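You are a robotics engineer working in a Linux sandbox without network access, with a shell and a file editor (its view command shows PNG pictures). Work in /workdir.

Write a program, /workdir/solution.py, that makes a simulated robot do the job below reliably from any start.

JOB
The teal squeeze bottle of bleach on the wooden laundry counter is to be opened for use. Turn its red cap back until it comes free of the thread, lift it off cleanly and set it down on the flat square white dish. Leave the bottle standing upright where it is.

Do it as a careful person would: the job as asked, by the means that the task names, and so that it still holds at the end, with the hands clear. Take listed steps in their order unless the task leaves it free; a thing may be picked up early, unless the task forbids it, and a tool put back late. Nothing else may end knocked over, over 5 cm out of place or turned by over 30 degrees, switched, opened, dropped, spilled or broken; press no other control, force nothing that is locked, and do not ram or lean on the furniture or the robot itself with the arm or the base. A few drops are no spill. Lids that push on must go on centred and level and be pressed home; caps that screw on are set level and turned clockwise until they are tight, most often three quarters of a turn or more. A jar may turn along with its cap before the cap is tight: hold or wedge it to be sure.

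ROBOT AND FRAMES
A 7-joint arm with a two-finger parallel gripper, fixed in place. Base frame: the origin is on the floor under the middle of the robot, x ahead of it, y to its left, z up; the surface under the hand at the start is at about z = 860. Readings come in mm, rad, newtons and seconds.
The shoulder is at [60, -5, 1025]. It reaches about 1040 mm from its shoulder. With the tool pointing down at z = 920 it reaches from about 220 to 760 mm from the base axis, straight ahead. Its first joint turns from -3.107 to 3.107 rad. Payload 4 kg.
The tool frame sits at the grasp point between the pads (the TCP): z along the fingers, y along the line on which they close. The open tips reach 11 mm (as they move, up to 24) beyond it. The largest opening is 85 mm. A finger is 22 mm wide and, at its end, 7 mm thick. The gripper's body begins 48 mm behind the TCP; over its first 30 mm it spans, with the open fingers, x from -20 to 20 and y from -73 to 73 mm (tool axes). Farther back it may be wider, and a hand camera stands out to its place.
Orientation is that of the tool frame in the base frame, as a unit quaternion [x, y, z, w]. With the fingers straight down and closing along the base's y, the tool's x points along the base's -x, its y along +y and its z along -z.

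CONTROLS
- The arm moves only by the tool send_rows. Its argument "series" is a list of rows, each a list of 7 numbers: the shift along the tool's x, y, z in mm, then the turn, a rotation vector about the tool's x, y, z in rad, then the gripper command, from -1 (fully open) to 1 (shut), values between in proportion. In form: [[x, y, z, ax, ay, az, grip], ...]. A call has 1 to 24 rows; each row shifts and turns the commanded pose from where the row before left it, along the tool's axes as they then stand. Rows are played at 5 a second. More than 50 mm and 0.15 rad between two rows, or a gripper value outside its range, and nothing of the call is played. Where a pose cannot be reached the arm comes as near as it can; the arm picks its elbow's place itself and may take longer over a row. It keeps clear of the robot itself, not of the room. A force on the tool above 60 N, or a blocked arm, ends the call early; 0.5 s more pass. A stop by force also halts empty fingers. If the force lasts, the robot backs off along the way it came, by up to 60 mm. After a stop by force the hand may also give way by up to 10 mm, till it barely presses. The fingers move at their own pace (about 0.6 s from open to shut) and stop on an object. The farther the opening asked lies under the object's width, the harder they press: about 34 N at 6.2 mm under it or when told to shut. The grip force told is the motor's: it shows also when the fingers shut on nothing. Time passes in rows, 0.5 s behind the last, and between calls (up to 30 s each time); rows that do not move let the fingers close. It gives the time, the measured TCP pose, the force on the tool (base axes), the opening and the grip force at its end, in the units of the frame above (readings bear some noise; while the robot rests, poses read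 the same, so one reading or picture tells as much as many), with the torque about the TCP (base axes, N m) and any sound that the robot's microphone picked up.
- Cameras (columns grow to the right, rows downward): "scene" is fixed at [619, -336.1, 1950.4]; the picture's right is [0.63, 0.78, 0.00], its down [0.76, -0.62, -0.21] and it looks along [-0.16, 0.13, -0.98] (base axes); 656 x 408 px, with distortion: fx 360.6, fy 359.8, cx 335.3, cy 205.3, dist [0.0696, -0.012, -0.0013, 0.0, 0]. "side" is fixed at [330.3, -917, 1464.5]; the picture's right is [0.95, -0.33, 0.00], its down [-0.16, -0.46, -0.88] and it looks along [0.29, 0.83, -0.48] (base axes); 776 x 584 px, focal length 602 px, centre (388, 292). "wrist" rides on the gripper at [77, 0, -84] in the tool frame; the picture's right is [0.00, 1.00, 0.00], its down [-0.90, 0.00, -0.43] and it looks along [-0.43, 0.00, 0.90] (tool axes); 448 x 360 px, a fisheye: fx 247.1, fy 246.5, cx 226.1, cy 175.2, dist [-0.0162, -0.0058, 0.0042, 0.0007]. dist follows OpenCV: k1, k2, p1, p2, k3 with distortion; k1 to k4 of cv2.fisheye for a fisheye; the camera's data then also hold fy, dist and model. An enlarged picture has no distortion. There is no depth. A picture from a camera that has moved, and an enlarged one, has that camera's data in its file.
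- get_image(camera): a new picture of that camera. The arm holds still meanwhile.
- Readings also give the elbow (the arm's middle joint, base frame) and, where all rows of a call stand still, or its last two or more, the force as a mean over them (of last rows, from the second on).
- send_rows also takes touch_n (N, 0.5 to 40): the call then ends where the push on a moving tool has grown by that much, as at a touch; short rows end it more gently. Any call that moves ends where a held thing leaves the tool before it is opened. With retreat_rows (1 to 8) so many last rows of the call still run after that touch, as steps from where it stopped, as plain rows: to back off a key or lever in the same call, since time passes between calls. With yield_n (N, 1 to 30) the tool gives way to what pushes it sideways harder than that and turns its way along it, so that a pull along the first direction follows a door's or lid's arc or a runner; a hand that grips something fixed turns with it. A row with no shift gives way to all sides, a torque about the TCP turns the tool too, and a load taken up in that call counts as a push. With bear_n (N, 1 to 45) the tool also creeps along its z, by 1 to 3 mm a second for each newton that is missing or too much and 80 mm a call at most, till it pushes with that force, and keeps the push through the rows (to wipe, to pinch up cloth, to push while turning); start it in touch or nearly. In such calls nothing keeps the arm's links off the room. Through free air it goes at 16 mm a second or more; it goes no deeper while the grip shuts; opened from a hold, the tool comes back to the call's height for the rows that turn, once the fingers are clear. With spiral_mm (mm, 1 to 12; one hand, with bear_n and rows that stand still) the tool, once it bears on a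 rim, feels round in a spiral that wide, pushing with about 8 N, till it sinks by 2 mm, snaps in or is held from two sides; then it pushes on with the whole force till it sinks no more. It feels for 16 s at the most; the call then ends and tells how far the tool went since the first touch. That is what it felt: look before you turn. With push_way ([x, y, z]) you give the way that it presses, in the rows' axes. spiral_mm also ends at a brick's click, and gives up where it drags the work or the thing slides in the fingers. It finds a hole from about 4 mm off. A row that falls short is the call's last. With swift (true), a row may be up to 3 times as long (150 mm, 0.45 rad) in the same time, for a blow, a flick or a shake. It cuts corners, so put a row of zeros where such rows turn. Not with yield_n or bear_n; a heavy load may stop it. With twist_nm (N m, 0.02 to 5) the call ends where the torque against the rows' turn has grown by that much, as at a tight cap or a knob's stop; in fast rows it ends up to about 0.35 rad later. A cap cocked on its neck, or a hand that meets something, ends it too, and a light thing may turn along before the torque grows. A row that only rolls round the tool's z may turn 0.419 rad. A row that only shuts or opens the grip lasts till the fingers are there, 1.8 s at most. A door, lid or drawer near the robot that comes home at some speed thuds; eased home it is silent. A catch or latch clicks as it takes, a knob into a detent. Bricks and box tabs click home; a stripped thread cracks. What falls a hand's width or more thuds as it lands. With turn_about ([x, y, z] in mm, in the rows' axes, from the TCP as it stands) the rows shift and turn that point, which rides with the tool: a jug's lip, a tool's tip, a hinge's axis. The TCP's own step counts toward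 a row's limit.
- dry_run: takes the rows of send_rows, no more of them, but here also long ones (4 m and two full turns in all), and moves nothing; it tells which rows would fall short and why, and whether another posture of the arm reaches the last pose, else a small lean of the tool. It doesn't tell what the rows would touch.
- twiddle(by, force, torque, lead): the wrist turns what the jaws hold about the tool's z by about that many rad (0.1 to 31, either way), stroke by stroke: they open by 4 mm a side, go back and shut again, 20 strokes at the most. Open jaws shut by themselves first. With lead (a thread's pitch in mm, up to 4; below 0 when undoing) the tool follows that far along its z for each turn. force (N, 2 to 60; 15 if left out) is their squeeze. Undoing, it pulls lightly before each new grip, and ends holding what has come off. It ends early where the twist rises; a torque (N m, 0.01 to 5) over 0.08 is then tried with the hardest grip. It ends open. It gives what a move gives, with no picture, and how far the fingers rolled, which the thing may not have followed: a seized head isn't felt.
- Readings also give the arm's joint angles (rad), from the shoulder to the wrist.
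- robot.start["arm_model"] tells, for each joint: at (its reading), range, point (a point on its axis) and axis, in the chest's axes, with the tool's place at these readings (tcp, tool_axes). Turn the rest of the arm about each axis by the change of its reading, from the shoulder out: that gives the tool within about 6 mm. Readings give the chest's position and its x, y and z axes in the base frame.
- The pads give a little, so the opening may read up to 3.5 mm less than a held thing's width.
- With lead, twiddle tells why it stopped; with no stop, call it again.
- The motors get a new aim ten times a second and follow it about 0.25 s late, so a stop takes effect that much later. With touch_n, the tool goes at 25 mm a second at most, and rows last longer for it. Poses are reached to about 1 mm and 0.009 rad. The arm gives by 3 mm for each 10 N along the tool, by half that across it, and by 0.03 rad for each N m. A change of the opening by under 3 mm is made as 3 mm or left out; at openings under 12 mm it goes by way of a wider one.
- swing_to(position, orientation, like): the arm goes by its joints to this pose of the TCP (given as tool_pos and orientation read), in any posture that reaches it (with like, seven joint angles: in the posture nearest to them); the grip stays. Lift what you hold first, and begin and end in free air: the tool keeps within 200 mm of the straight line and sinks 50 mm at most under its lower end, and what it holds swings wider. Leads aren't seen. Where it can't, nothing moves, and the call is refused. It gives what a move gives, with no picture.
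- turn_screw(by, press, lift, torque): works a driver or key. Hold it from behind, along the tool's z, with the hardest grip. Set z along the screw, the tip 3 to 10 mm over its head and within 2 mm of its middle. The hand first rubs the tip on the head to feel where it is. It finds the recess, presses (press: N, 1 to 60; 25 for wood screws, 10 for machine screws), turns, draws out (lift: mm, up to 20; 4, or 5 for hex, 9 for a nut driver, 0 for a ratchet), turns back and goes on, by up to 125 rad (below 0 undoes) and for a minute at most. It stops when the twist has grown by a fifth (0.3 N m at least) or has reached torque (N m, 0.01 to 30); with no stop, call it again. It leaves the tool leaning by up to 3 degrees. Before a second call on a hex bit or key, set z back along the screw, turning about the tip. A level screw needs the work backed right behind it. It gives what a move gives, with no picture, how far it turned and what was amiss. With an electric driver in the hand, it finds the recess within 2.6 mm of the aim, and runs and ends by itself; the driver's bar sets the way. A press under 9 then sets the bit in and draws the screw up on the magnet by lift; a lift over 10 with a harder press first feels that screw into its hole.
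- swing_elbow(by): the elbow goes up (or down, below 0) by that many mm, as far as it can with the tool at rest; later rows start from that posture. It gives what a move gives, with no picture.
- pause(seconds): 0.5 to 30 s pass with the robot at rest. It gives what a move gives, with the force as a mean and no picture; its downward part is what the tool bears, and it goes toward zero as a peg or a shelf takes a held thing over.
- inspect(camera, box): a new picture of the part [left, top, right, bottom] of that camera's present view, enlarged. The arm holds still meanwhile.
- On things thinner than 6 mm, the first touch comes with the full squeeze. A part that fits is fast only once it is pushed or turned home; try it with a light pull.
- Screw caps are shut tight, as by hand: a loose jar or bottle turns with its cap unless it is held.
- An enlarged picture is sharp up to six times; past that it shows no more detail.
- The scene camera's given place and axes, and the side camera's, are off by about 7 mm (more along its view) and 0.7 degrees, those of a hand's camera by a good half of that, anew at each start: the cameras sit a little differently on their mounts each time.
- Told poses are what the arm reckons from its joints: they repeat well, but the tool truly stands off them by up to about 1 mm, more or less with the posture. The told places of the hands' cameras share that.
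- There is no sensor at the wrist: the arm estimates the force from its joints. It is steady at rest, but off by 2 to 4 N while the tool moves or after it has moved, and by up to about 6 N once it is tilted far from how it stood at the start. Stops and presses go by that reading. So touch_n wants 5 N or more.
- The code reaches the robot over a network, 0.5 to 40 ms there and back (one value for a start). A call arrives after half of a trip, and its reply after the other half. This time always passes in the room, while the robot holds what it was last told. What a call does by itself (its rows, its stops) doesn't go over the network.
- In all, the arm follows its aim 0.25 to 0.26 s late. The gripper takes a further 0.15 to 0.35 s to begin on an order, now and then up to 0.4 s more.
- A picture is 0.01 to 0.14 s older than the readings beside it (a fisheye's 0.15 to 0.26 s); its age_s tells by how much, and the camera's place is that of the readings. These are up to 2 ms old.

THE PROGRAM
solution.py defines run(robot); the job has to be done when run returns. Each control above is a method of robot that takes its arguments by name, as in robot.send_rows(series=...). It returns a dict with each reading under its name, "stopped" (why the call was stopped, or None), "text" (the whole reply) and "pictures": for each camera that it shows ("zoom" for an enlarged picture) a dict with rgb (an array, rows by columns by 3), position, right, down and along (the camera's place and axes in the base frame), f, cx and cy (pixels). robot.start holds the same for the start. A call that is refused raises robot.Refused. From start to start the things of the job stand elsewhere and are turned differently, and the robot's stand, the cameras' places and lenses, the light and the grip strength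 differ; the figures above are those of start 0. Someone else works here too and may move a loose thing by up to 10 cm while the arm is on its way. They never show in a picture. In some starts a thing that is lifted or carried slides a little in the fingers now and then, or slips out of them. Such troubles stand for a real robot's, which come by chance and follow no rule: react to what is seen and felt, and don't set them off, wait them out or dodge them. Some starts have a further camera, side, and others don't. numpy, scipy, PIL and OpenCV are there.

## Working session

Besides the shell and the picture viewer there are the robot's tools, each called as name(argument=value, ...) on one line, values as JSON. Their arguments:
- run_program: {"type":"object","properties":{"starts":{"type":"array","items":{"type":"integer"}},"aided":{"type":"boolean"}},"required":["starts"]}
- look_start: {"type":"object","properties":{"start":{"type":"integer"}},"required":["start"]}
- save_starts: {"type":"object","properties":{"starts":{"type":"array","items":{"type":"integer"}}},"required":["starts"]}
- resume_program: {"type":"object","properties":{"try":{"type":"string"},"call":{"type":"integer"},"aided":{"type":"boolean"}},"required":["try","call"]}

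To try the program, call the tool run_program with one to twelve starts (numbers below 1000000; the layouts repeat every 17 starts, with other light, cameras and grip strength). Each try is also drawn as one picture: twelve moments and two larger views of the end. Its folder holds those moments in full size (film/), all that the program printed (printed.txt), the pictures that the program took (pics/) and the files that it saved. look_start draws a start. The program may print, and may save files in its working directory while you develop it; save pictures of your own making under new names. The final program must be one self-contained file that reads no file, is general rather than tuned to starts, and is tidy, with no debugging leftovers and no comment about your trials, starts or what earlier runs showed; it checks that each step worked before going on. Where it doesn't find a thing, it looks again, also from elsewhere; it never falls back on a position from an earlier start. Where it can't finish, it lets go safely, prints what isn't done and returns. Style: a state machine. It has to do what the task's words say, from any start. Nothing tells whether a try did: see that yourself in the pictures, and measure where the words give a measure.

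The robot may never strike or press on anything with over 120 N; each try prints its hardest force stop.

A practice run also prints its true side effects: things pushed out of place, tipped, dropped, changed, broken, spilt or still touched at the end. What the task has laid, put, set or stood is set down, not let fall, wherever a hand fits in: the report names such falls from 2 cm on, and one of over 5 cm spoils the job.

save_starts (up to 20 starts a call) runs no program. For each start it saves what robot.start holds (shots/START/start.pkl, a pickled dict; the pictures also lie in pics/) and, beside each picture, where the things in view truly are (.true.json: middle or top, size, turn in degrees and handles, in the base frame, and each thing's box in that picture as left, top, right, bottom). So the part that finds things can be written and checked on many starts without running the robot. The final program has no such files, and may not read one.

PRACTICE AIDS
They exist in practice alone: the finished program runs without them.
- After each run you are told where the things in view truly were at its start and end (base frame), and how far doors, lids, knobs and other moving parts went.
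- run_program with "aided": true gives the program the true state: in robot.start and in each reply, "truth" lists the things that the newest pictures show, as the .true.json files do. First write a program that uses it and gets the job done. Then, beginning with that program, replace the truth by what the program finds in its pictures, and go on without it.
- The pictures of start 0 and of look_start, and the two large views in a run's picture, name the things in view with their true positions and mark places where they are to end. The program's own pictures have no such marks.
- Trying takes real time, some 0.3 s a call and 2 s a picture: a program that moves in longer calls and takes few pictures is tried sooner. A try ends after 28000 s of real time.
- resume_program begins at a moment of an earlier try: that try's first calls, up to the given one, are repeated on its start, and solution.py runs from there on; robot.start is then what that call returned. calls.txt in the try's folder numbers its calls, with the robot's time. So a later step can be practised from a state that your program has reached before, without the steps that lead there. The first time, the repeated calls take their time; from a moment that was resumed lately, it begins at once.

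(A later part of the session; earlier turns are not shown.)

```bash
cd /workdir && wc -l src/main.py dev/hooks.py && cat src/main.py
```

```text
  726 src/main.py
   39 dev/hooks.py
  765 total
"""Open the bleach bottle: unscrew its red cap and set it down on the white dish.

One arm cannot hold the bottle, so it pins it instead: the hand lies on top of the cap, presses
the bottle onto the counter and turns the cap by friction. The freed cap is then pinched, lifted
straight off and set down by touch. Lengths are in mm, angles in rad and forces in N.
"""
from collections import Counter, namedtuple

import cv2
import numpy as np
from scipy.spatial.transform import Rotation

UP = np.array([0.0, 0.0, 1.0])
COUNTER_Z = 860.0
CAP_WIDTH, CAP_HEIGHT = 36.0, 28.0
CAP_TOP_Z = COUNTER_Z + 266.0
# The bottle's cross-sections: height over the counter and the two half widths.
BOTTLE_RINGS = ((0, 42.5, 33.5), (140, 42.5, 33.5), (153, 42.5, 33.5), (166, 42.0, 33.0),
                (200, 26.5, 22.0), (228, 14.0, 14.0))
BOTTLE_WEIGHT = 6.5
DISH_HALF, DISH_RIM_Z = 55.0, COUNTER_Z + 7.0

WIDE_OPEN = 85.0
PINCH_POINT = np.array([0.0, 0.0, 8.0])  # on the pads, in the tool frame
HARD_PRESS, LIGHT_PRESS = 55.0, 20.0
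HARD_STROKE = 0.45
THREAD_TURN = 1.25 * 2 * np.pi

Pose = namedtuple("Pose", "position axes")
Spot = namedtuple("Spot", "ray size teal outline")

# How the hand lies on the cap: its tilt from the vertical, the point that touches (tool frame),
# its opening, how far it may sweep and look to either side, and the (back, up) offsets of the
# poses from which it surveys the bottle and from which it comes in.
Stance = namedtuple("Stance", "tilt contact opening sweep spread lookout entry")
PALM = Stance(0.0, np.array([0.0, 0.0, -48.0]), WIDE_OPEN, 2.2, 1.0, (0, 115), (0, 65))
KNUCKLES = Stance(np.radians(81), np.array([-15.0, 0.0, -28.0]), 24.0, 0.45, 0.6, (135, 50), (55, 13))


class Unfinished(Exception):
    """The job cannot be carried further."""


# ---------------------------------------------------------------------------------- geometry

def turn(vector):
    return Rotation.from_rotvec(vector).as_matrix()


def turn_vector(matrix):
    return Rotation.from_matrix(matrix).as_rotvec()


def toward(heading):
    return np.array([np.cos(heading), np.sin(heading), 0.0])


def at_height(point, z):
    return np.array([point[0], point[1], z])


def apart(a, b):
    """The level distance between two points."""
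    return float(np.hypot(a[0] - b[0], a[1] - b[1]))


def hand_axes(heading, tilt):
    """Fingers tilted from straight down toward the heading, with the camera on the upper side."""
    z = np.sin(tilt) * toward(heading) - np.cos(tilt) * UP
    y = toward(heading - np.pi / 2)
    return np.column_stack([np.cross(y, z), y, z])


def moved(pose, shift):
    return Pose(pose.position + shift, pose.axes)


# ------------------------------------------------------------------------------------ vision

class View:
    """A picture with its camera's geometry."""

    def __init__(self, picture):
        self.rgb = cv2.GaussianBlur(np.asarray(picture["rgb"], np.float32), (0, 0), 0.8)
        self.eye = np.array(picture["position"], float)
        self.axes = np.array([picture[key] for key in ("right", "down", "along")], float)
        self.focal = np.array([picture["f"], picture.get("fy", picture["f"])], float)
        self.centre = np.array([picture["cx"], picture["cy"]], float)
        self.fisheye = picture.get("model") == "fisheye"
        self.dist = np.array(picture.get("dist", np.zeros(5)), float)
        r, g, b = cv2.split(self.rgb)
        self.red = np.minimum(r - np.maximum(g, b), r - 2 * g + b) > 0.33 * (r + 15)
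        self.teal = np.minimum(g, b) - r > 0.35 * (np.maximum(g, b) + 10)

    def project(self, points):
        """Pixels of base-frame points; those far out of view land outside the picture."""
        local = (np.atleast_2d(points) - self.eye) @ self.axes.T
        flat = local[:, :2] / np.maximum(local[:, 2:], 1e-6)
        radius = np.linalg.norm(flat, axis=1, keepdims=True) + 1e-9
        if self.fisheye:
            angle = np.arctan(radius)
            flat = flat * angle / radius * np.polyval([*self.dist[::-1], 1], angle ** 2)
        else:
            k1, k2, p1, p2, k3 = self.dist
            skew = np.array([p2, p1])
            gain = np.polyval([k3, k2, k1, 1], radius ** 2) + 2 * (flat @ skew)[:, None]
            flat = np.where(radius < 1.5, flat * gain + skew * radius ** 2, 9.0)
        return flat * self.focal + self.centre

    def rays(self, pixels):
        matrix = np.array([[self.focal[0], 0, self.centre[0]], [0, self.focal[1], self.centre[1]], [0, 0, 1]])
        lens = cv2.fisheye if self.fisheye else cv2
        flat = lens.undistortPoints(np.array(pixels, float).reshape(-1, 1, 2), matrix, self.dist)[:, 0]
        rays = np.column_stack([flat, np.ones(len(flat))]) @ self.axes
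        return rays / np.linalg.norm(rays, axis=1, keepdims=True)

    def meet(self, ray, z):
        """Where a ray of this camera crosses a height."""
        return self.eye + ray * (z - self.eye[2]) / min(ray[2], -1e-6)

    def sample(self, image, points):
        """An image's values at a grid of base-frame points, zero out of view."""
        pixels = self.project(points.reshape(-1, 3)).reshape(*points.shape[:2], 2)
        return cv2.remap(image.astype(np.float32), pixels.astype(np.float32), None, cv2.INTER_LINEAR)


def level_grid(centre, half, cell, z):
    steps = np.arange(-(half // cell), half // cell + 1) * cell
    x, y = np.meshgrid(centre[0] + steps, centre[1] + steps)
    return np.dstack([x, y, np.full(x.shape, z)])


def red_spots(view):
    """Red patches: middle ray, angular size, share of teal around them and outline rays."""
    spots = []
    for contour in cv2.findContours(view.red.astype(np.uint8), cv2.RETR_EXTERNAL, cv2.CHAIN_APPROX_NONE)[0]:
        if cv2.contourArea(contour) < 20:
            continue
        hull = cv2.convexHull(contour)
        outline = view.rays(hull)
        frame = np.linalg.svd(outline)[2]
        frame *= np.sign(frame[0] @ outline[0])
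        local = outline @ frame.T
        moments = cv2.moments((local[:, 1:] / local[:, :1]).astype(np.float32))
        ray = np.array([moments["m00"], moments["m10"], moments["m01"]]) @ frame
        patch = cv2.fillConvexPoly(np.zeros(view.red.shape, np.uint8), hull, 1)
        reach = int(np.sqrt(patch.sum())) | 1
        around = cv2.dilate(patch, np.ones((reach, reach), np.uint8)) > patch
        spots.append(Spot(ray / np.linalg.norm(ray), np.sqrt(moments["m00"]), view.teal[around].mean(), outline))
    return spots


def find_cap(view, z, on_bottle):
    """The middle of a red thing of the cap's size at this height, or None."""
    for spot in sorted(red_spots(view), key=lambda spot: -spot.size):
        middle = view.meet(spot.ray, z)
        width = spot.size * np.linalg.norm(middle - view.eye)
        if 0.68 * CAP_WIDTH < width < 1.25 * CAP_WIDTH and (spot.teal > 0.04 or not on_bottle):
            return middle
    return None


def find_dish(view, centre, half):
    """The middle of an even, colourless square of the dish's size that stands out, or None."""
    cell = 3.0
    grid = level_grid(centre, half, cell, DISH_RIM_Z)
    colour = np.log(view.sample(view.rgb, grid) + 8)
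    usable = cv2.erode((view.sample(~view.red, grid) > 0.99).astype(np.float32), np.ones((5, 5), np.uint8))
    tint = colour[..., 2] - colour[..., 0]
    white = 0.5 * colour[..., 2] - np.abs(tint - 0.1)
    kernel = level_grid((0, 0), 90, cell, 0)

    def mean(image, region, unseen):
        weights = (region / region.sum()).astype(np.float32)
        share = cv2.filter2D(usable, -1, weights)
        return np.where(share > 0.4, cv2.filter2D(image * usable, -1, weights) / np.maximum(share, 0.4), unseen)

    score = np.full(tint.shape, -np.inf)
    for angle in np.radians(np.arange(0, 90, 7.5)):
        steps = []
        for side, end in np.ndindex(4, 2):
            out = kernel @ toward(angle + side * np.pi / 2) - DISH_HALF
            along = kernel @ toward(angle + (side + 2 * end + 1) * np.pi / 2)
            strip = (along >= 0) & (along < DISH_HALF - 10)
            step = (mean(white, strip & (out > -13) & (out < -2), np.nan)
                    - mean(white, strip & (out > 2) & (out < 11), np.nan))
            steps.append(np.nan_to_num(step))
        score = np.maximum(score, np.sort(steps, axis=0)[:4].mean(axis=0))
    floor = np.linalg.norm(kernel, axis=2) < DISH_HALF - 9
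    level = mean(tint, floor, 1.0)
    spread = np.sqrt(np.maximum(mean(tint ** 2, floor, 1.0) - level ** 2, 0))
    score -= 2 * spread + 2 * np.maximum(np.abs(level) - 0.3, 0)
    return grid.reshape(-1, 3)[score.argmax()] if score.max() > 0.2 else None


def outline_misfit(view, foot, yaws):
    """For each yaw, by how many mm the teal outline above the labels misses the bottle's shape."""
    teal = view.teal.astype(np.uint8)
    depth = cv2.distanceTransform(teal, cv2.DIST_L2, 5) - cv2.distanceTransform(1 - teal, cv2.DIST_L2, 5)
    depth *= np.linalg.norm(at_height(foot, COUNTER_Z + 170) - view.eye) / view.focal[0]
    circle = np.array([toward(angle) for angle in np.radians(np.arange(0, 360, 4))])
    rounded = np.sign(circle) * np.abs(circle) ** 0.8
    shape = np.vstack([rounded * [a, b, 0] + height * UP for height, a, b in BOTTLE_RINGS])
    misfits = []
    for yaw in yaws:
        points = at_height(foot, COUNTER_Z) + shape @ turn(yaw * UP).T
        corners = points[cv2.convexHull(view.project(points).astype(np.float32), returnPoints=False)[:, 0]]
        edge = np.vstack([np.linspace(a, b, 1 + int(np.linalg.norm(b - a) / 4), endpoint=False)
                          for a, b in zip(corners, np.roll(corners, -1, axis=0))])
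        gaps = view.sample(depth, edge[None, np.abs(edge[:, 2] - COUNTER_Z - 170) < 35])
        misfits.append(np.minimum(np.abs(gaps - np.clip(np.median(gaps), -2, 2)), 4).mean())
    return np.array(misfits)


def clutter(view, dish, heading):
    """How much stands beside the dish on one side; blue and teal things, the tall ones, weigh most."""
    out, across = np.meshgrid(np.arange(80, 165, 5), np.arange(-70, 71, 5))
    points = dish + out[..., None] * toward(heading) + across[..., None] * toward(heading + np.pi / 2)
    tint = np.log((view.rgb[..., 2] + 8) / (view.rgb[..., 0] + 8))
    white = np.median(view.sample(tint, level_grid(dish, 30, 5, DISH_RIM_Z)))
    return float(np.clip(view.sample(tint, points) - white + 0.15, 0, 1).mean())


# --------------------------------------------------------------------------------------- arm

class Kinematics:
    """The arm's reach, and how it gives under load."""

    JOINT_STIFFNESS = 900.0  # N m per rad
    GIVE_ACROSS, GIVE_ALONG, GIVE_TURN = 0.15, 0.3, 0.03
    WRIST_REACH = 700.0

    def __init__(self, start):
        model, chest = start["arm_model"], np.array(start["chest axes"], float)
        self.rest = np.array(model["at"], float)
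        self.limits = np.array(model["range"], float)
        self.points = np.array(model["point"]) @ chest + start["chest position"]
        self.hinges = np.array(model["axis"]) @ chest
        self.tool = Pose(np.array(model["tcp"]) @ chest + start["chest position"],
                         turn(turn_vector((np.array(model["tool_axes"]) @ chest).T)))
        self.shoulder = at_height(self.points[0], self.points[1][2])
        self.hand_length = (self.tool.position - self.points[5]) @ self.tool.axes[:, 2]

    def forward(self, joints):
        """The tool's pose and Jacobian (metres and rad)."""
        axes, shift, points, hinges = np.eye(3), np.zeros(3), [], []
        for point, hinge, swivel in zip(self.points, self.hinges, turn(self.hinges * (joints - self.rest)[:, None])):
            points.append(axes @ point + shift)
            hinges.append(axes @ hinge)
            shift, axes = shift + axes @ (point - swivel @ point), axes @ swivel
        pose = Pose(axes @ self.tool.position + shift, axes @ self.tool.axes)
        return pose, np.hstack([np.cross(hinges, pose.position - points) / 1000, hinges]).T

    def solve(self, pose, joints):
        """Joint angles for a pose, near the given ones."""
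        for _ in range(40):
            now, jacobian = self.forward(joints)
            error = np.r_[(pose.position - now.position) / 1000, turn_vector(pose.axes @ now.axes.T)]
            if np.linalg.norm(error) < 1e-3:
                break
            step = jacobian.T @ np.linalg.solve(jacobian @ jacobian.T + 1e-4 * np.eye(6), error)
            joints = np.clip(joints + step / max(1, np.abs(step).max() / 0.3), *self.limits.T)
        return joints

    def heading(self, point):
        return float(np.arctan2(point[1] - self.shoulder[1], point[0] - self.shoulder[0]))

    def posture(self, pose):
        """Joint angles with the elbow up and the wrist's rolls in mid range."""
        return self.solve(pose, np.array([-self.heading(pose.position), 0.4, 0, 1.5, 0, 0.5, 0]))

    def reaches(self, pose):
        wrist = pose.position - self.hand_length * pose.axes[:, 2]
        return np.linalg.norm(wrist - self.shoulder) < self.WRIST_REACH

    def least_tilt(self, point):
        """The steepest hand that reaches a point."""
        for tilt in np.radians(np.arange(0, 66, 5)):
            if self.reaches(Pose(point, hand_axes(self.heading(point), tilt))):
                return tilt
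        raise Unfinished("a place that the hand has to get to is out of reach")

    def loaded(self, pose, joints, contact, force, torque=0.0):
        """The pose to command so that the tool stays at `pose` while it presses down and twists."""
        push, along = -force * UP, pose.axes[:, 2]
        moment = np.cross(pose.axes @ contact / 1000, push) + torque * UP
        jacobian = self.forward(self.solve(pose, joints))[1]
        sag = jacobian @ jacobian.T @ np.r_[push, moment] / self.JOINT_STIFFNESS
        give = self.GIVE_ACROSS * push + (self.GIVE_ALONG - self.GIVE_ACROSS) * (push @ along) * along
        return Pose(pose.position + 1000 * sag[:3] + give, turn(sag[3:] + self.GIVE_TURN * moment) @ pose.axes)


class Arm:
    """Moves by base-frame poses; keeps the commanded pose (aim) and the last readings."""

    def __init__(self, robot):
        self.robot = robot
        self.model = Kinematics(robot.start)
        self.opening = WIDE_OPEN
        self.read(robot.start)
        self.aim = self.pose

    def read(self, reply):
        self.pose = Pose(np.array(reply["tool_pos"], float), Rotation.from_quat(reply["orientation"]).as_matrix())
        self.joints = np.array(reply["joint angles"], float)
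        self.support = reply["ft_force"][2]
        self.width = reply["width"]
        if reply["stopped"]:
            self.aim = self.pose
        return not reply["stopped"]

    def play(self, poses, **options):
        """Play one row for each pose. False if the arm was stopped."""
        rows = []
        for pose in poses:
            shift = self.aim.axes.T @ (pose.position - self.aim.position)
            twist = turn_vector(self.aim.axes.T @ pose.axes)
< truncated lines 322-394 >
...lf.pinch_tilt = None
        self.dish = None
        self.dish_view = None

    def run(self):
        state, visits = self.find_bottle, Counter()
        try:
            while state:
                visits[state] += 1
                if visits[state] > self.MOST_VISITS:
                    raise Unfinished(f"the step '{state.__name__}' keeps failing")
                state = state()
            print("Done: the cap lies on the dish and the bottle stands open in its place.")
        except (Unfinished, self.robot.Refused) as reason:
            self.let_go()
            print(f"Not done: {', '.join(self.to_do)} ({reason}).")

    # ---- states

    def find_bottle(self):
        middle = self.search(lambda view: find_cap(view, CAP_TOP_Z - CAP_HEIGHT / 2, True), "the capped bottle")
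        self.top = at_height(middle, CAP_TOP_Z)
        self.stance = PALM
        if not self.model.reaches(self.on_cap(0, 0, self.CLEAR_Z - CAP_TOP_Z)):
            self.stance = KNUCKLES
        self.take_stance()
        return self.measure_bottle

    def measure_bottle(self):
        if not self.survey():
            return self.find_bottle
        self.first_yaw = self.yaw
        return self.loosen

    def loosen(self):
        """Break the cap loose under a hard press, then try whether a light one is enough."""
        if not self.land():
            return self.measure_bottle
        if self.bear_on(-HARD_STROKE) and self.hard_stroke(-HARD_STROKE) and self.hard_stroke(0.0):
            self.ease_off(HARD_STROKE)
            self.loosened = self.light_stroke(0.0, HARD_STROKE)
        else:
            self.loosened = False
            self.hard_press -= 2.5
        self.leave_cap()
        return self.check_loose

    def check_loose(self):
        """The cap has turned on its thread if the bottle has not turned with it."""
        before = self.top
        if not self.survey():
            return self.find_bottle
        if apart(before, self.top) > 15:
            return self.measure_bottle
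        if abs(self.bottle_turn()) > np.radians(15):
            return self.turn_bottle_back
        return self.unscrew if self.loosened else self.loosen

    def turn_bottle_back(self):
        if not self.land():
            return self.measure_bottle
        half = self.bottle_turn() / 2
        for _ in range(2):
            self.light_stroke(half / 2, -half / 2)
        self.leave_cap()
        self.loosened = False
        return self.check_loose

    def unscrew(self):
        if not self.land():
            return self.measure_bottle
        count = int(np.ceil(self.turn_left / (2 * self.stance.sweep)))
        half = self.turn_left / count / 2
        turned = all(self.light_stroke(-half, half) for _ in range(count))
        self.leave_cap()
        return self.pinch_cap if turned else self.check_loose

    def pinch_cap(self):
        if not self.survey():
            return self.find_bottle
        self.pinch_tilt = self.model.least_tilt(self.top + 45 * UP)
        heading = self.model.heading(self.top)
        pinch = self.pinch_pose(self.top, heading)
        if self.stance is KNUCKLES:
            self.swing_over(moved(pinch, -110 * toward(heading)))
        self.go(moved(pinch, 45 * UP))
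        self.arm.set_opening(60.0)
        middle = find_cap(self.arm.look("wrist"), self.top[2] - CAP_HEIGHT / 2, False)
        if middle is None or apart(middle, self.top) > 16:
            return self.find_bottle
        if not self.arm.travel(pinch, step=5, touch_n=10):
            return self.find_bottle
        self.arm.move(moved(pinch, 12 * UP), step=3, rest=3)
        self.idle_support = self.arm.support
        self.arm.move(pinch, step=4, rest=1)
        self.arm.set_opening(0.0)
        if self.arm.holds_cap():
            return self.lift_cap
        self.release()
        return self.find_bottle

    def lift_cap(self):
        """Pull a little first: a cap that is still on its thread brings the bottle's weight along."""
        pinch = self.arm.aim
        self.arm.move(moved(pinch, 12 * UP), step=3, rest=3)
        if self.arm.support < self.idle_support - 0.55 * BOTTLE_WEIGHT:
            self.arm.move(pinch, step=2, rest=1)
            self.release()
            self.turn_left = np.pi
            self.take_stance()
            return self.check_loose
        self.arm.move(moved(pinch, 45 * UP), step=5)
        self.to_do = ["set the cap on the dish"]
        return self.find_dish if self.arm.holds_cap() else self.find_lost_cap

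    def find_dish(self):
        self.dish = self.search(lambda view: find_dish(view, self.model.shoulder + 300 * toward(self.ahead), 720),
                                "the dish")
        return self.aim_at_dish if self.arm.holds_cap() else self.find_lost_cap

    def aim_at_dish(self):
        self.dish_view = self.look_down(self.dish)
        if not self.arm.holds_cap():
            return self.find_lost_cap
        dish = find_dish(self.dish_view, self.dish, 240)
        if dish is None:
            self.stand_aside()
            return self.find_dish
        shift, self.dish = apart(dish, self.dish), dish
        return self.set_down if shift < 40 else self.aim_at_dish

    def set_down(self):
        rest = self.pinch_pose(at_height(self.dish, COUNTER_Z + CAP_HEIGHT), self.clearest_heading())
        above = moved(rest, (self.arm.pose.position[2] - rest.position[2]) * UP)
        while not self.model.reaches(above) and above.position[2] > rest.position[2] + 60:
            above = moved(above, -10 * UP)
        if self.arm.travel(above) and self.arm.travel(moved(rest, 25 * UP), touch_n=12):
            self.arm.move(moved(rest, -12 * UP), step=1.6, touch_n=6)
        if not self.arm.holds_cap():
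            return self.find_lost_cap
        if not -8 < self.arm.pose.position[2] - rest.position[2] < 22:
            self.arm.travel(above)
            return self.aim_at_dish
        self.release()
        self.go(above)
        return self.verify

    def verify(self):
        view = self.look_down(self.dish)
        dish = find_dish(view, self.dish, 240)
        cap = find_cap(view, COUNTER_Z + 3 + CAP_HEIGHT / 2, False)
        if cap is None or dish is None or apart(cap, dish) > DISH_HALF - CAP_WIDTH / 2:
            return self.find_lost_cap
        return None

    def find_lost_cap(self):
        raise Unfinished("the cap is lost")

    # ---- looking

    def search(self, finder, name):
        """Look with the fixed cameras; failing that, again with all cameras from several places."""
        for offset in (None, 0.0, -0.7, 0.7):
            cameras = self.fixed_cameras
            if offset is not None:
                heading = self.ahead + offset
                lookout = at_height(self.model.shoulder + 450 * toward(heading), self.CLEAR_Z + 60)
                self.swing_over(Pose(lookout, hand_axes(heading, np.radians(35))))
                self.arm.move(rest=2)
                cameras = cameras + ["wrist"]
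            for camera in cameras:
                found = finder(self.arm.look(camera))
                if found is not None:
                    return found
        raise Unfinished(f"{name} is not to be seen")

    def sight_cap(self, yaw, offset):
        self.go(self.on_cap(yaw, *offset))
        view = self.arm.look("wrist")
        return view, find_cap(view, self.top[2] - CAP_HEIGHT / 2, True)

    def survey(self):
        """Measure the cap's place and the bottle's yaw from three sides.

        The camera's own error turns with the hand, which tells it apart from the cap's place.
        """
        self.arm.set_opening(WIDE_OPEN)
        for _ in range(4):
            heading = self.model.heading(self.top)
            yaws = np.array([1, 0, -1]) * self.stance.spread
            sights = [self.sight_cap(yaw, self.stance.lookout) for yaw in yaws]
            if sights[-1][1] is None or apart(sights[-1][1], self.top) > 45:
                return False
            if any(middle is None for _, middle in sights):
                continue
            seen = np.array([complex(*middle[:2]) for _, middle in sights])
            terms = np.column_stack([np.ones(3), np.exp(1j * (heading + yaws))])
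            place, self.sight_error = fit = np.linalg.lstsq(terms, seen, rcond=None)[0]
            before, self.top = self.top, np.array([place.real, place.imag, self.top[2]])
            if np.abs(terms @ fit - seen).max() < 1.5 and apart(before, self.top) < 12:
                turns = np.radians(np.arange(0, 180, 3))
                self.yaw = turns[sum(outline_misfit(view, middle, turns) for view, middle in sights).argmin()]
                return True
        return False

    def bottle_turn(self):
        """How far the oval bottle has turned; it looks the same after half a turn."""
        return (self.yaw - self.first_yaw + np.pi / 3) % np.pi - np.pi / 3

    def look_down(self, place):
        heading = self.model.heading(place)
        point = at_height(place - 30 * toward(heading), CAP_TOP_Z + 60)
        self.arm.travel(Pose(point, hand_axes(heading, self.model.least_tilt(point))))
        return self.arm.look("wrist")

    def clearest_heading(self):
        """The hand's heading at the dish that keeps its overhanging side off the things nearby."""
        radial = self.model.heading(self.dish)
        if self.pinch_tilt > np.radians(12):
            offsets, overhang = (-0.9, 0.9, -1.3, 1.3), np.pi
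        else:
            offsets, overhang = (-2.5, 2.5, -1.6, 1.6, -0.8, 0.8, 0.0), 0.0
        return min((radial + offset for offset in offsets),
                   key=lambda heading: round(clutter(self.dish_view, self.dish, heading + overhang), 2))

    # ---- moving

    def go(self, *goals, **options):
        if not self.arm.travel(*goals, **options):
            raise Unfinished("the arm is hindered on its way")

    def rise(self):
        """Get to the clear height, drawing in toward the robot where the wall may be near."""
        now = self.arm.pose
        inward = -toward(self.model.heading(now.position))
        back = np.clip(apart(now.position, self.model.shoulder) - 520, 0, 70)
        if now.position[2] < self.CLEAR_Z - 5:
            goal = Pose(at_height(now.position + back * inward, self.CLEAR_Z), now.axes)
            while not self.model.reaches(goal):
                goal = moved(goal, 10 * inward)
            self.arm.travel(goal)

    def swing_over(self, pose):
        self.rise()
        if not self.arm.swing(moved(pose, max(self.CLEAR_Z - pose.position[2], 0) * UP)):
            raise Unfinished("the arm is hindered on its way")

    def take_stance(self):
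        self.swing_over(self.on_cap(0.0, self.stance.lookout[0] + 60, self.stance.lookout[1]))

    def stand_aside(self):
        heading = self.model.heading(self.dish)
        heading += 0.7 if heading < self.ahead else -0.7
        self.swing_over(Pose(self.model.shoulder + 380 * toward(heading), hand_axes(heading, 0.0)))

    def on_cap(self, yaw, back=0.0, up=0.0):
        """The pose in which the hand lies on the cap, or one that is offset from it."""
        heading = self.model.heading(self.top) + yaw
        axes = hand_axes(heading, self.stance.tilt)
        return Pose(self.top - axes @ self.stance.contact - back * toward(heading) + up * UP, axes)

    def pressing(self, yaw, force, torque=0.0):
        return self.model.loaded(self.on_cap(yaw), self.arm.joints, self.stance.contact, force, torque)

    def contact_height(self):
        return (self.arm.pose.position + self.arm.pose.axes @ self.stance.contact)[2]

    def land(self):
        """Take a last look, feel for the cap's top and hover over it. False if it isn't there."""
        _, middle = self.sight_cap(0.0, self.stance.entry)
        error = self.sight_error * np.exp(1j * self.model.heading(self.top))
        if middle is None or apart(middle[:2] - [error.real, error.imag], self.top) > 8:
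            return False
        self.arm.set_opening(self.stance.opening)
        felt = self.arm.travel(self.on_cap(0.0, up=6), step=5, touch_n=10)
        self.idle_support = self.arm.support
        felt = felt and not self.arm.move(self.on_cap(0.0, up=-14), step=2, touch_n=7)
        if felt and abs(self.contact_height() - self.top[2]) < 5:
            self.top = at_height(self.top, self.contact_height())
            self.go(self.on_cap(0.0, up=5))
            return True
        self.leave_cap()
        return False

    def leave_cap(self):
        self.arm.travel(moved(self.arm.pose, max(self.top[2] + 5 - self.contact_height(), 0) * UP))
        self.hover_to(0.0)
        self.go(self.on_cap(0.0, *self.stance.entry), self.on_cap(0.0, *self.stance.lookout), step=12)

    def hover_to(self, yaw):
        """Swing the hand round the cap's axis, just clear of its top."""
        now = turn_vector(self.arm.pose.axes @ self.on_cap(0.0).axes.T)[2]
        yaws = np.linspace(now, yaw, 2 + int(abs(yaw - now) / 0.13))
        return self.arm.move(*(self.on_cap(part, up=5) for part in yaws), twist=0.14)

    def bear_on(self, yaw):
        """Press lightly on the cap; True if it is felt to bear the hand."""
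        return (self.hover_to(yaw)
                and self.arm.move(self.on_cap(yaw), self.pressing(yaw, LIGHT_PRESS), step=6, rest=1)
                and self.arm.support - self.idle_support > LIGHT_PRESS / 2)

    def ease_off(self, yaw):
        return self.arm.move(self.on_cap(yaw), self.on_cap(yaw, up=5), step=8)

    def hard_stroke(self, start):
        """Press hard, turn and ease off again, all in one call: the arm gives too far to rest so."""
        force, end = self.hard_press - max(self.idle_support - 1, 0), start + HARD_STROKE
        poses = [self.pressing(start, part * force) for part in (0.6, 0.8, 0.92, 0.98, 1, 1)]
        poses += [self.pressing(yaw, force, 0.4) for yaw in [*np.linspace(start, end, 13), end]]
        poses += [self.pressing(end, load) for load in (0.75 * force, 0.5 * force, LIGHT_PRESS, LIGHT_PRESS)]
        return self.arm.play(poses)

    def light_stroke(self, start, end):
        """Turn the loosened cap, following it up its thread."""
        yaws = np.linspace(start, end, 2 + int(abs(end - start) / 0.1))
        if not (self.bear_on(start) and self.arm.play([self.pressing(yaw, LIGHT_PRESS) for yaw in yaws[1:]])):
            return False
        if abs(self.contact_height() - self.top[2]) > 5:
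            return False
        self.top = at_height(self.top, self.contact_height())
        return self.ease_off(end)

    def pinch_pose(self, top, heading):
        """The pads on the sides of a standing cap, their tips just short of its lower edge."""
        axes = hand_axes(heading, self.pinch_tilt)
        return Pose(at_height(top - axes @ PINCH_POINT, top[2] - 1.5), axes)

    def release(self):
        self.arm.set_opening(56.0)
        self.arm.move(moved(self.arm.aim, 45 * UP), step=8)

    def let_go(self):
        pass


def run(robot):
    Job(robot).run()
```

```bash
cd /workdir && cat dev/hooks.py; ls runs; cat dev/common.py
```

```text
# ======== dev hooks
import pickle as _pk
np.set_printoptions(precision=1,suppress=True,linewidth=200)
class _Spy:
    def __init__(s,r): s.r=r; s.start=r.start; s.Refused=r.Refused; s.T={}; s.n=0; s.pics=[]; s.f=open('log.txt','w'); s.take(r.start); s.b0=dict(s.T)
    def take(s,o):
        for t in (o.get('truth') or []):
            if isinstance(t,dict): s.T[t['name']]=t
    def tr(s):
        b,l,d=(s.T.get(k) for k in('thick bleach bottle','lid','tablet dish')); o=''
        if b: o+=f" B={b['centre'][0]:.0f},{b['centre'][1]:.0f},{b['centre'][2]:.0f} y{b['yaw']:.0f} t{b['tilt']}"
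        if b and l: o+=f" L={l['centre'][0]:.0f},{l['centre'][1]:.0f},{l['centre'][2]:.0f} rel{(l['yaw']-b['yaw']+5)%360-5:.0f} t{l['tilt']}"
        if d: o+=f" D={d['centre'][0]:.0f},{d['centre'][1]:.0f}"
        return o
    def log(s,*a): print(*a,file=s.f,flush=True)
    def __getattr__(s,k):
        def f(**kw):
            o=getattr(s.r,k)(**kw); s.n+=1; s.take(o)
            if 'tool_pos' in o: s.log(s.n,k[:5],len(kw.get('series',[])),f"t={o['t']}",np.array(o['tool_pos']),'F',np.array(o['ft_force']),f"w={o['width']}/{o['finger_force']}",'q',np.array(o['joint angles']),s.tr(),o['stopped'] or '')
            else:
                s.log(s.n,k,kw.get('camera'),s.tr())
                if 'pictures' in o: s.pics.append((s.n,s.state,kw.get('camera'),list(o['pictures'].values())[0],dict(s.T)))
            return o
        return f
def run(robot):
    spy=_Spy(robot); job=Job(spy); seq=[]
    def wrap(n):
        g=getattr(job,n)
        def f():
            spy.state=n; spy.log('==',n); seq.append(n); r=g()
            spy.log('   ->',n,'top',job.top,'yaw',None if job.yaw is None else round(np.degrees(job.yaw)),'err',job.sight_error and np.round(job.sight_error,1),'dish',job.dish,'idle',job.idle_support,spy.tr()); return r
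        f.__name__=n; setattr(job,n,f)
    names=list(Job.__dict__); 
    for n in names[names.index('find_bottle'):names.index('search')]: wrap(n)
    try: job.run()
    finally:
        print(' '.join(seq)); _pk.dump(spy.pics,open('pics.pkl','wb'))
002_start5
003_start5
004_start5
005_start5
006_start10
006_start5
006_start6
007_start0
007_start5
008_start10
008_start16
008_start5
009_start10
009_start5
010_start5
011_start5
012_start0
013_start0
014_start0
015_start0
016_start0
016_start3
016_start5
017_start0
018_start7
019_start0
020_start0
020_start3
021_start3
022_start3
022_start7
023_start0
023_start3
023_start7
024_start0
024_start7
028_start0
028_start5
import pickle,json,numpy as np,cv2
from PIL import Image
def load(s):
    d=pickle.load(open(f'/workdir/shots/{s}/start.pkl','rb'))
    T={}
    for c in d['pictures']:
        for t in json.load(open(f'/workdir/shots/{s}/pics/000_{c}.true.json'))['things']: T[t['name']]=t
    return d,T
def axes(p): return np.array([p['right'],p['down'],p['along']],float)
def project(p,X):
    c=(np.atleast_2d(X)-np.array(p['position']))@axes(p).T
    fx=p['f'];fy=p.get('fy',fx);m=p.get('model')
    if m=='fisheye':
        r=np.hypot(c[:,0],c[:,1])+1e-9;th=np.arctan2(r,c[:,2]);k=p['dist']
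        td=th*(1+k[0]*th**2+k[1]*th**4+k[2]*th**6+k[3]*th**8);x=c[:,0]*td/r;y=c[:,1]*td/r
    else:
        x=c[:,0]/c[:,2];y=c[:,1]/c[:,2]
        if m=='radial':
            k1,k2,p1,p2,k3=p['dist'];r2=x*x+y*y;g=1+k1*r2+k2*r2**2+k3*r2**3
            x,y=x*g+2*p1*x*y+p2*(r2+2*x*x),y*g+p1*(r2+2*y*y)+2*p2*x*y
    return np.c_[fx*x+p['cx'],fy*y+p['cy']]
def rays(p,uv):
    uv=np.atleast_2d(np.array(uv,float));fx=p['f'];fy=p.get('fy',fx);m=p.get('model')
    x=(uv[:,0]-p['cx'])/fx;y=(uv[:,1]-p['cy'])/fy
    if m=='fisheye':
        td=np.hypot(x,y)+1e-9;th=td.copy();k=p['dist']
        for _ in range(10): th=td/(1+k[0]*th**2+k[1]*th**4+k[2]*th**6+k[3]*th**8)
        d=np.c_[x/td*np.sin(th),y/td*np.sin(th),np.cos(th)]
    else:
        if m=='radial':
            k1,k2,p1,p2,k3=p['dist'];x0,y0=x,y
            for _ in range(10):
                r2=x*x+y*y;g=1+k1*r2+k2*r2**2+k3*r2**3
                x,y=(x0-2*p1*x*y-p2*(r2+2*x*x))/g,(y0-p1*(r2+2*y*y)-2*p2*x*y)/g
        d=np.c_[x,y,np.ones_like(x)]
    d=d@axes(p);return d/np.linalg.norm(d,axis=1)[:,None]
def onz(p,uv,z):
    d=rays(p,uv);o=np.array(p['position']);return o+d*((z-o[2])/d[:,2])[:,None]
def tri(os_,ds):
    A=sum(np.eye(3)-np.outer(d,d) for d in ds);b=sum((np.eye(3)-np.outer(d,d))@o for o,d in zip(os_,ds));return np.linalg.solve(A,b)
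```

```bash
cd /workdir && sed -n 315,400p src/main.py
```

```text
        for pose in poses:
            shift = self.aim.axes.T @ (pose.position - self.aim.position)
            twist = turn_vector(self.aim.axes.T @ pose.axes)
            rows.append([*shift.tolist(), *twist.tolist(), 1 - 2 * self.opening / WIDE_OPEN])
            self.aim = pose
        return all(self.read(self.robot.send_rows(series=rows[first:first + 24], **options))
                   for first in range(0, len(rows), 24))

    def move(self, *goals, step=20.0, twist=0.12, rest=0, **options):
        """Go through the goals in straight lines, then rest for some rows."""
        poses, last = [], self.aim
        for goal in goals:
            shift, spin = goal.position - last.position, turn_vector(goal.axes @ last.axes.T)
            count = int(max(np.linalg.norm(shift) / step, np.linalg.norm(spin) / twist)) + 1
            poses += [Pose(last.position + part * shift, turn(part * spin) @ last.axes)
                      for part in np.arange(1, count + 1) / count]
            last = goal
        return self.play(poses + [last] * rest, **options)

    def travel(self, *goals, **options):
        """Move through free air and come to rest. True if the tool stands at the last goal."""
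        self.aim = self.pose
        if not self.move(*goals, rest=2, **options):
            return False
        if self.misses(goals[-1], 1.2):
            self.aim = self.pose
            self.move(goals[-1], rest=2, **options)
        return not self.misses(goals[-1], 4.0)

    def misses(self, goal, tolerance):
        return (np.linalg.norm(goal.position - self.pose.position) > tolerance
                or np.linalg.norm(turn_vector(goal.axes @ self.pose.axes.T)) > tolerance / 120)

    def swing(self, pose):
        self.read(self.robot.swing_to(position=pose.position.tolist(),
                                      orientation=Rotation.from_matrix(pose.axes).as_quat().tolist(),
                                      like=self.model.posture(pose).tolist()))
        self.aim = self.pose
        return not self.misses(pose, 8.0)

    def set_opening(self, opening):
        if opening != self.opening:
            self.opening = opening
            self.play([self.aim] * 3)

    def holds_cap(self):
        return self.opening == 0 and CAP_HEIGHT - 6 < self.width < CAP_WIDTH + 10

    def look(self, camera):
        return View(self.robot.get_image(camera=camera)["pictures"][camera])


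# --------------------------------------------------------------------------------------- job

class Job:
    """The state machine: each state is a method that returns the next one, or None at the end."""

    MOST_VISITS = 8
    CLEAR_Z = CAP_TOP_Z + 110  # from here the hand may swing over everything on the counter

    def __init__(self, robot):
        self.robot = robot
        self.arm = Arm(robot)
        self.model = self.arm.model
        self.ahead = self.model.heading(self.arm.pose.position)
        self.fixed_cameras = [name for name in ("scene", "side") if name in robot.start["pictures"]]
        self.to_do = ["unscrew the cap", "lift it off", "set it on the dish"]
        self.top = None          # the middle of the cap's top while it is on the bottle
        self.stance = None
        self.sight_error = None  # the wrist camera's error, ahead and to the left
        self.first_yaw = None
        self.yaw = None
        self.idle_support = 0.0  # the upward force that is read with a free hand
        self.hard_press = HARD_PRESS
        self.turn_left = THREAD_TURN
        self.pinch_tilt = None
        self.dish = None
        self.dish_view = None

    def run(self):
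        state, visits = self.find_bottle, Counter()
        try:
            while state:
                visits[state] += 1
                if visits[state] > self.MOST_VISITS:
                    raise Unfinished(f"the step '{state.__name__}' keeps failing")
```

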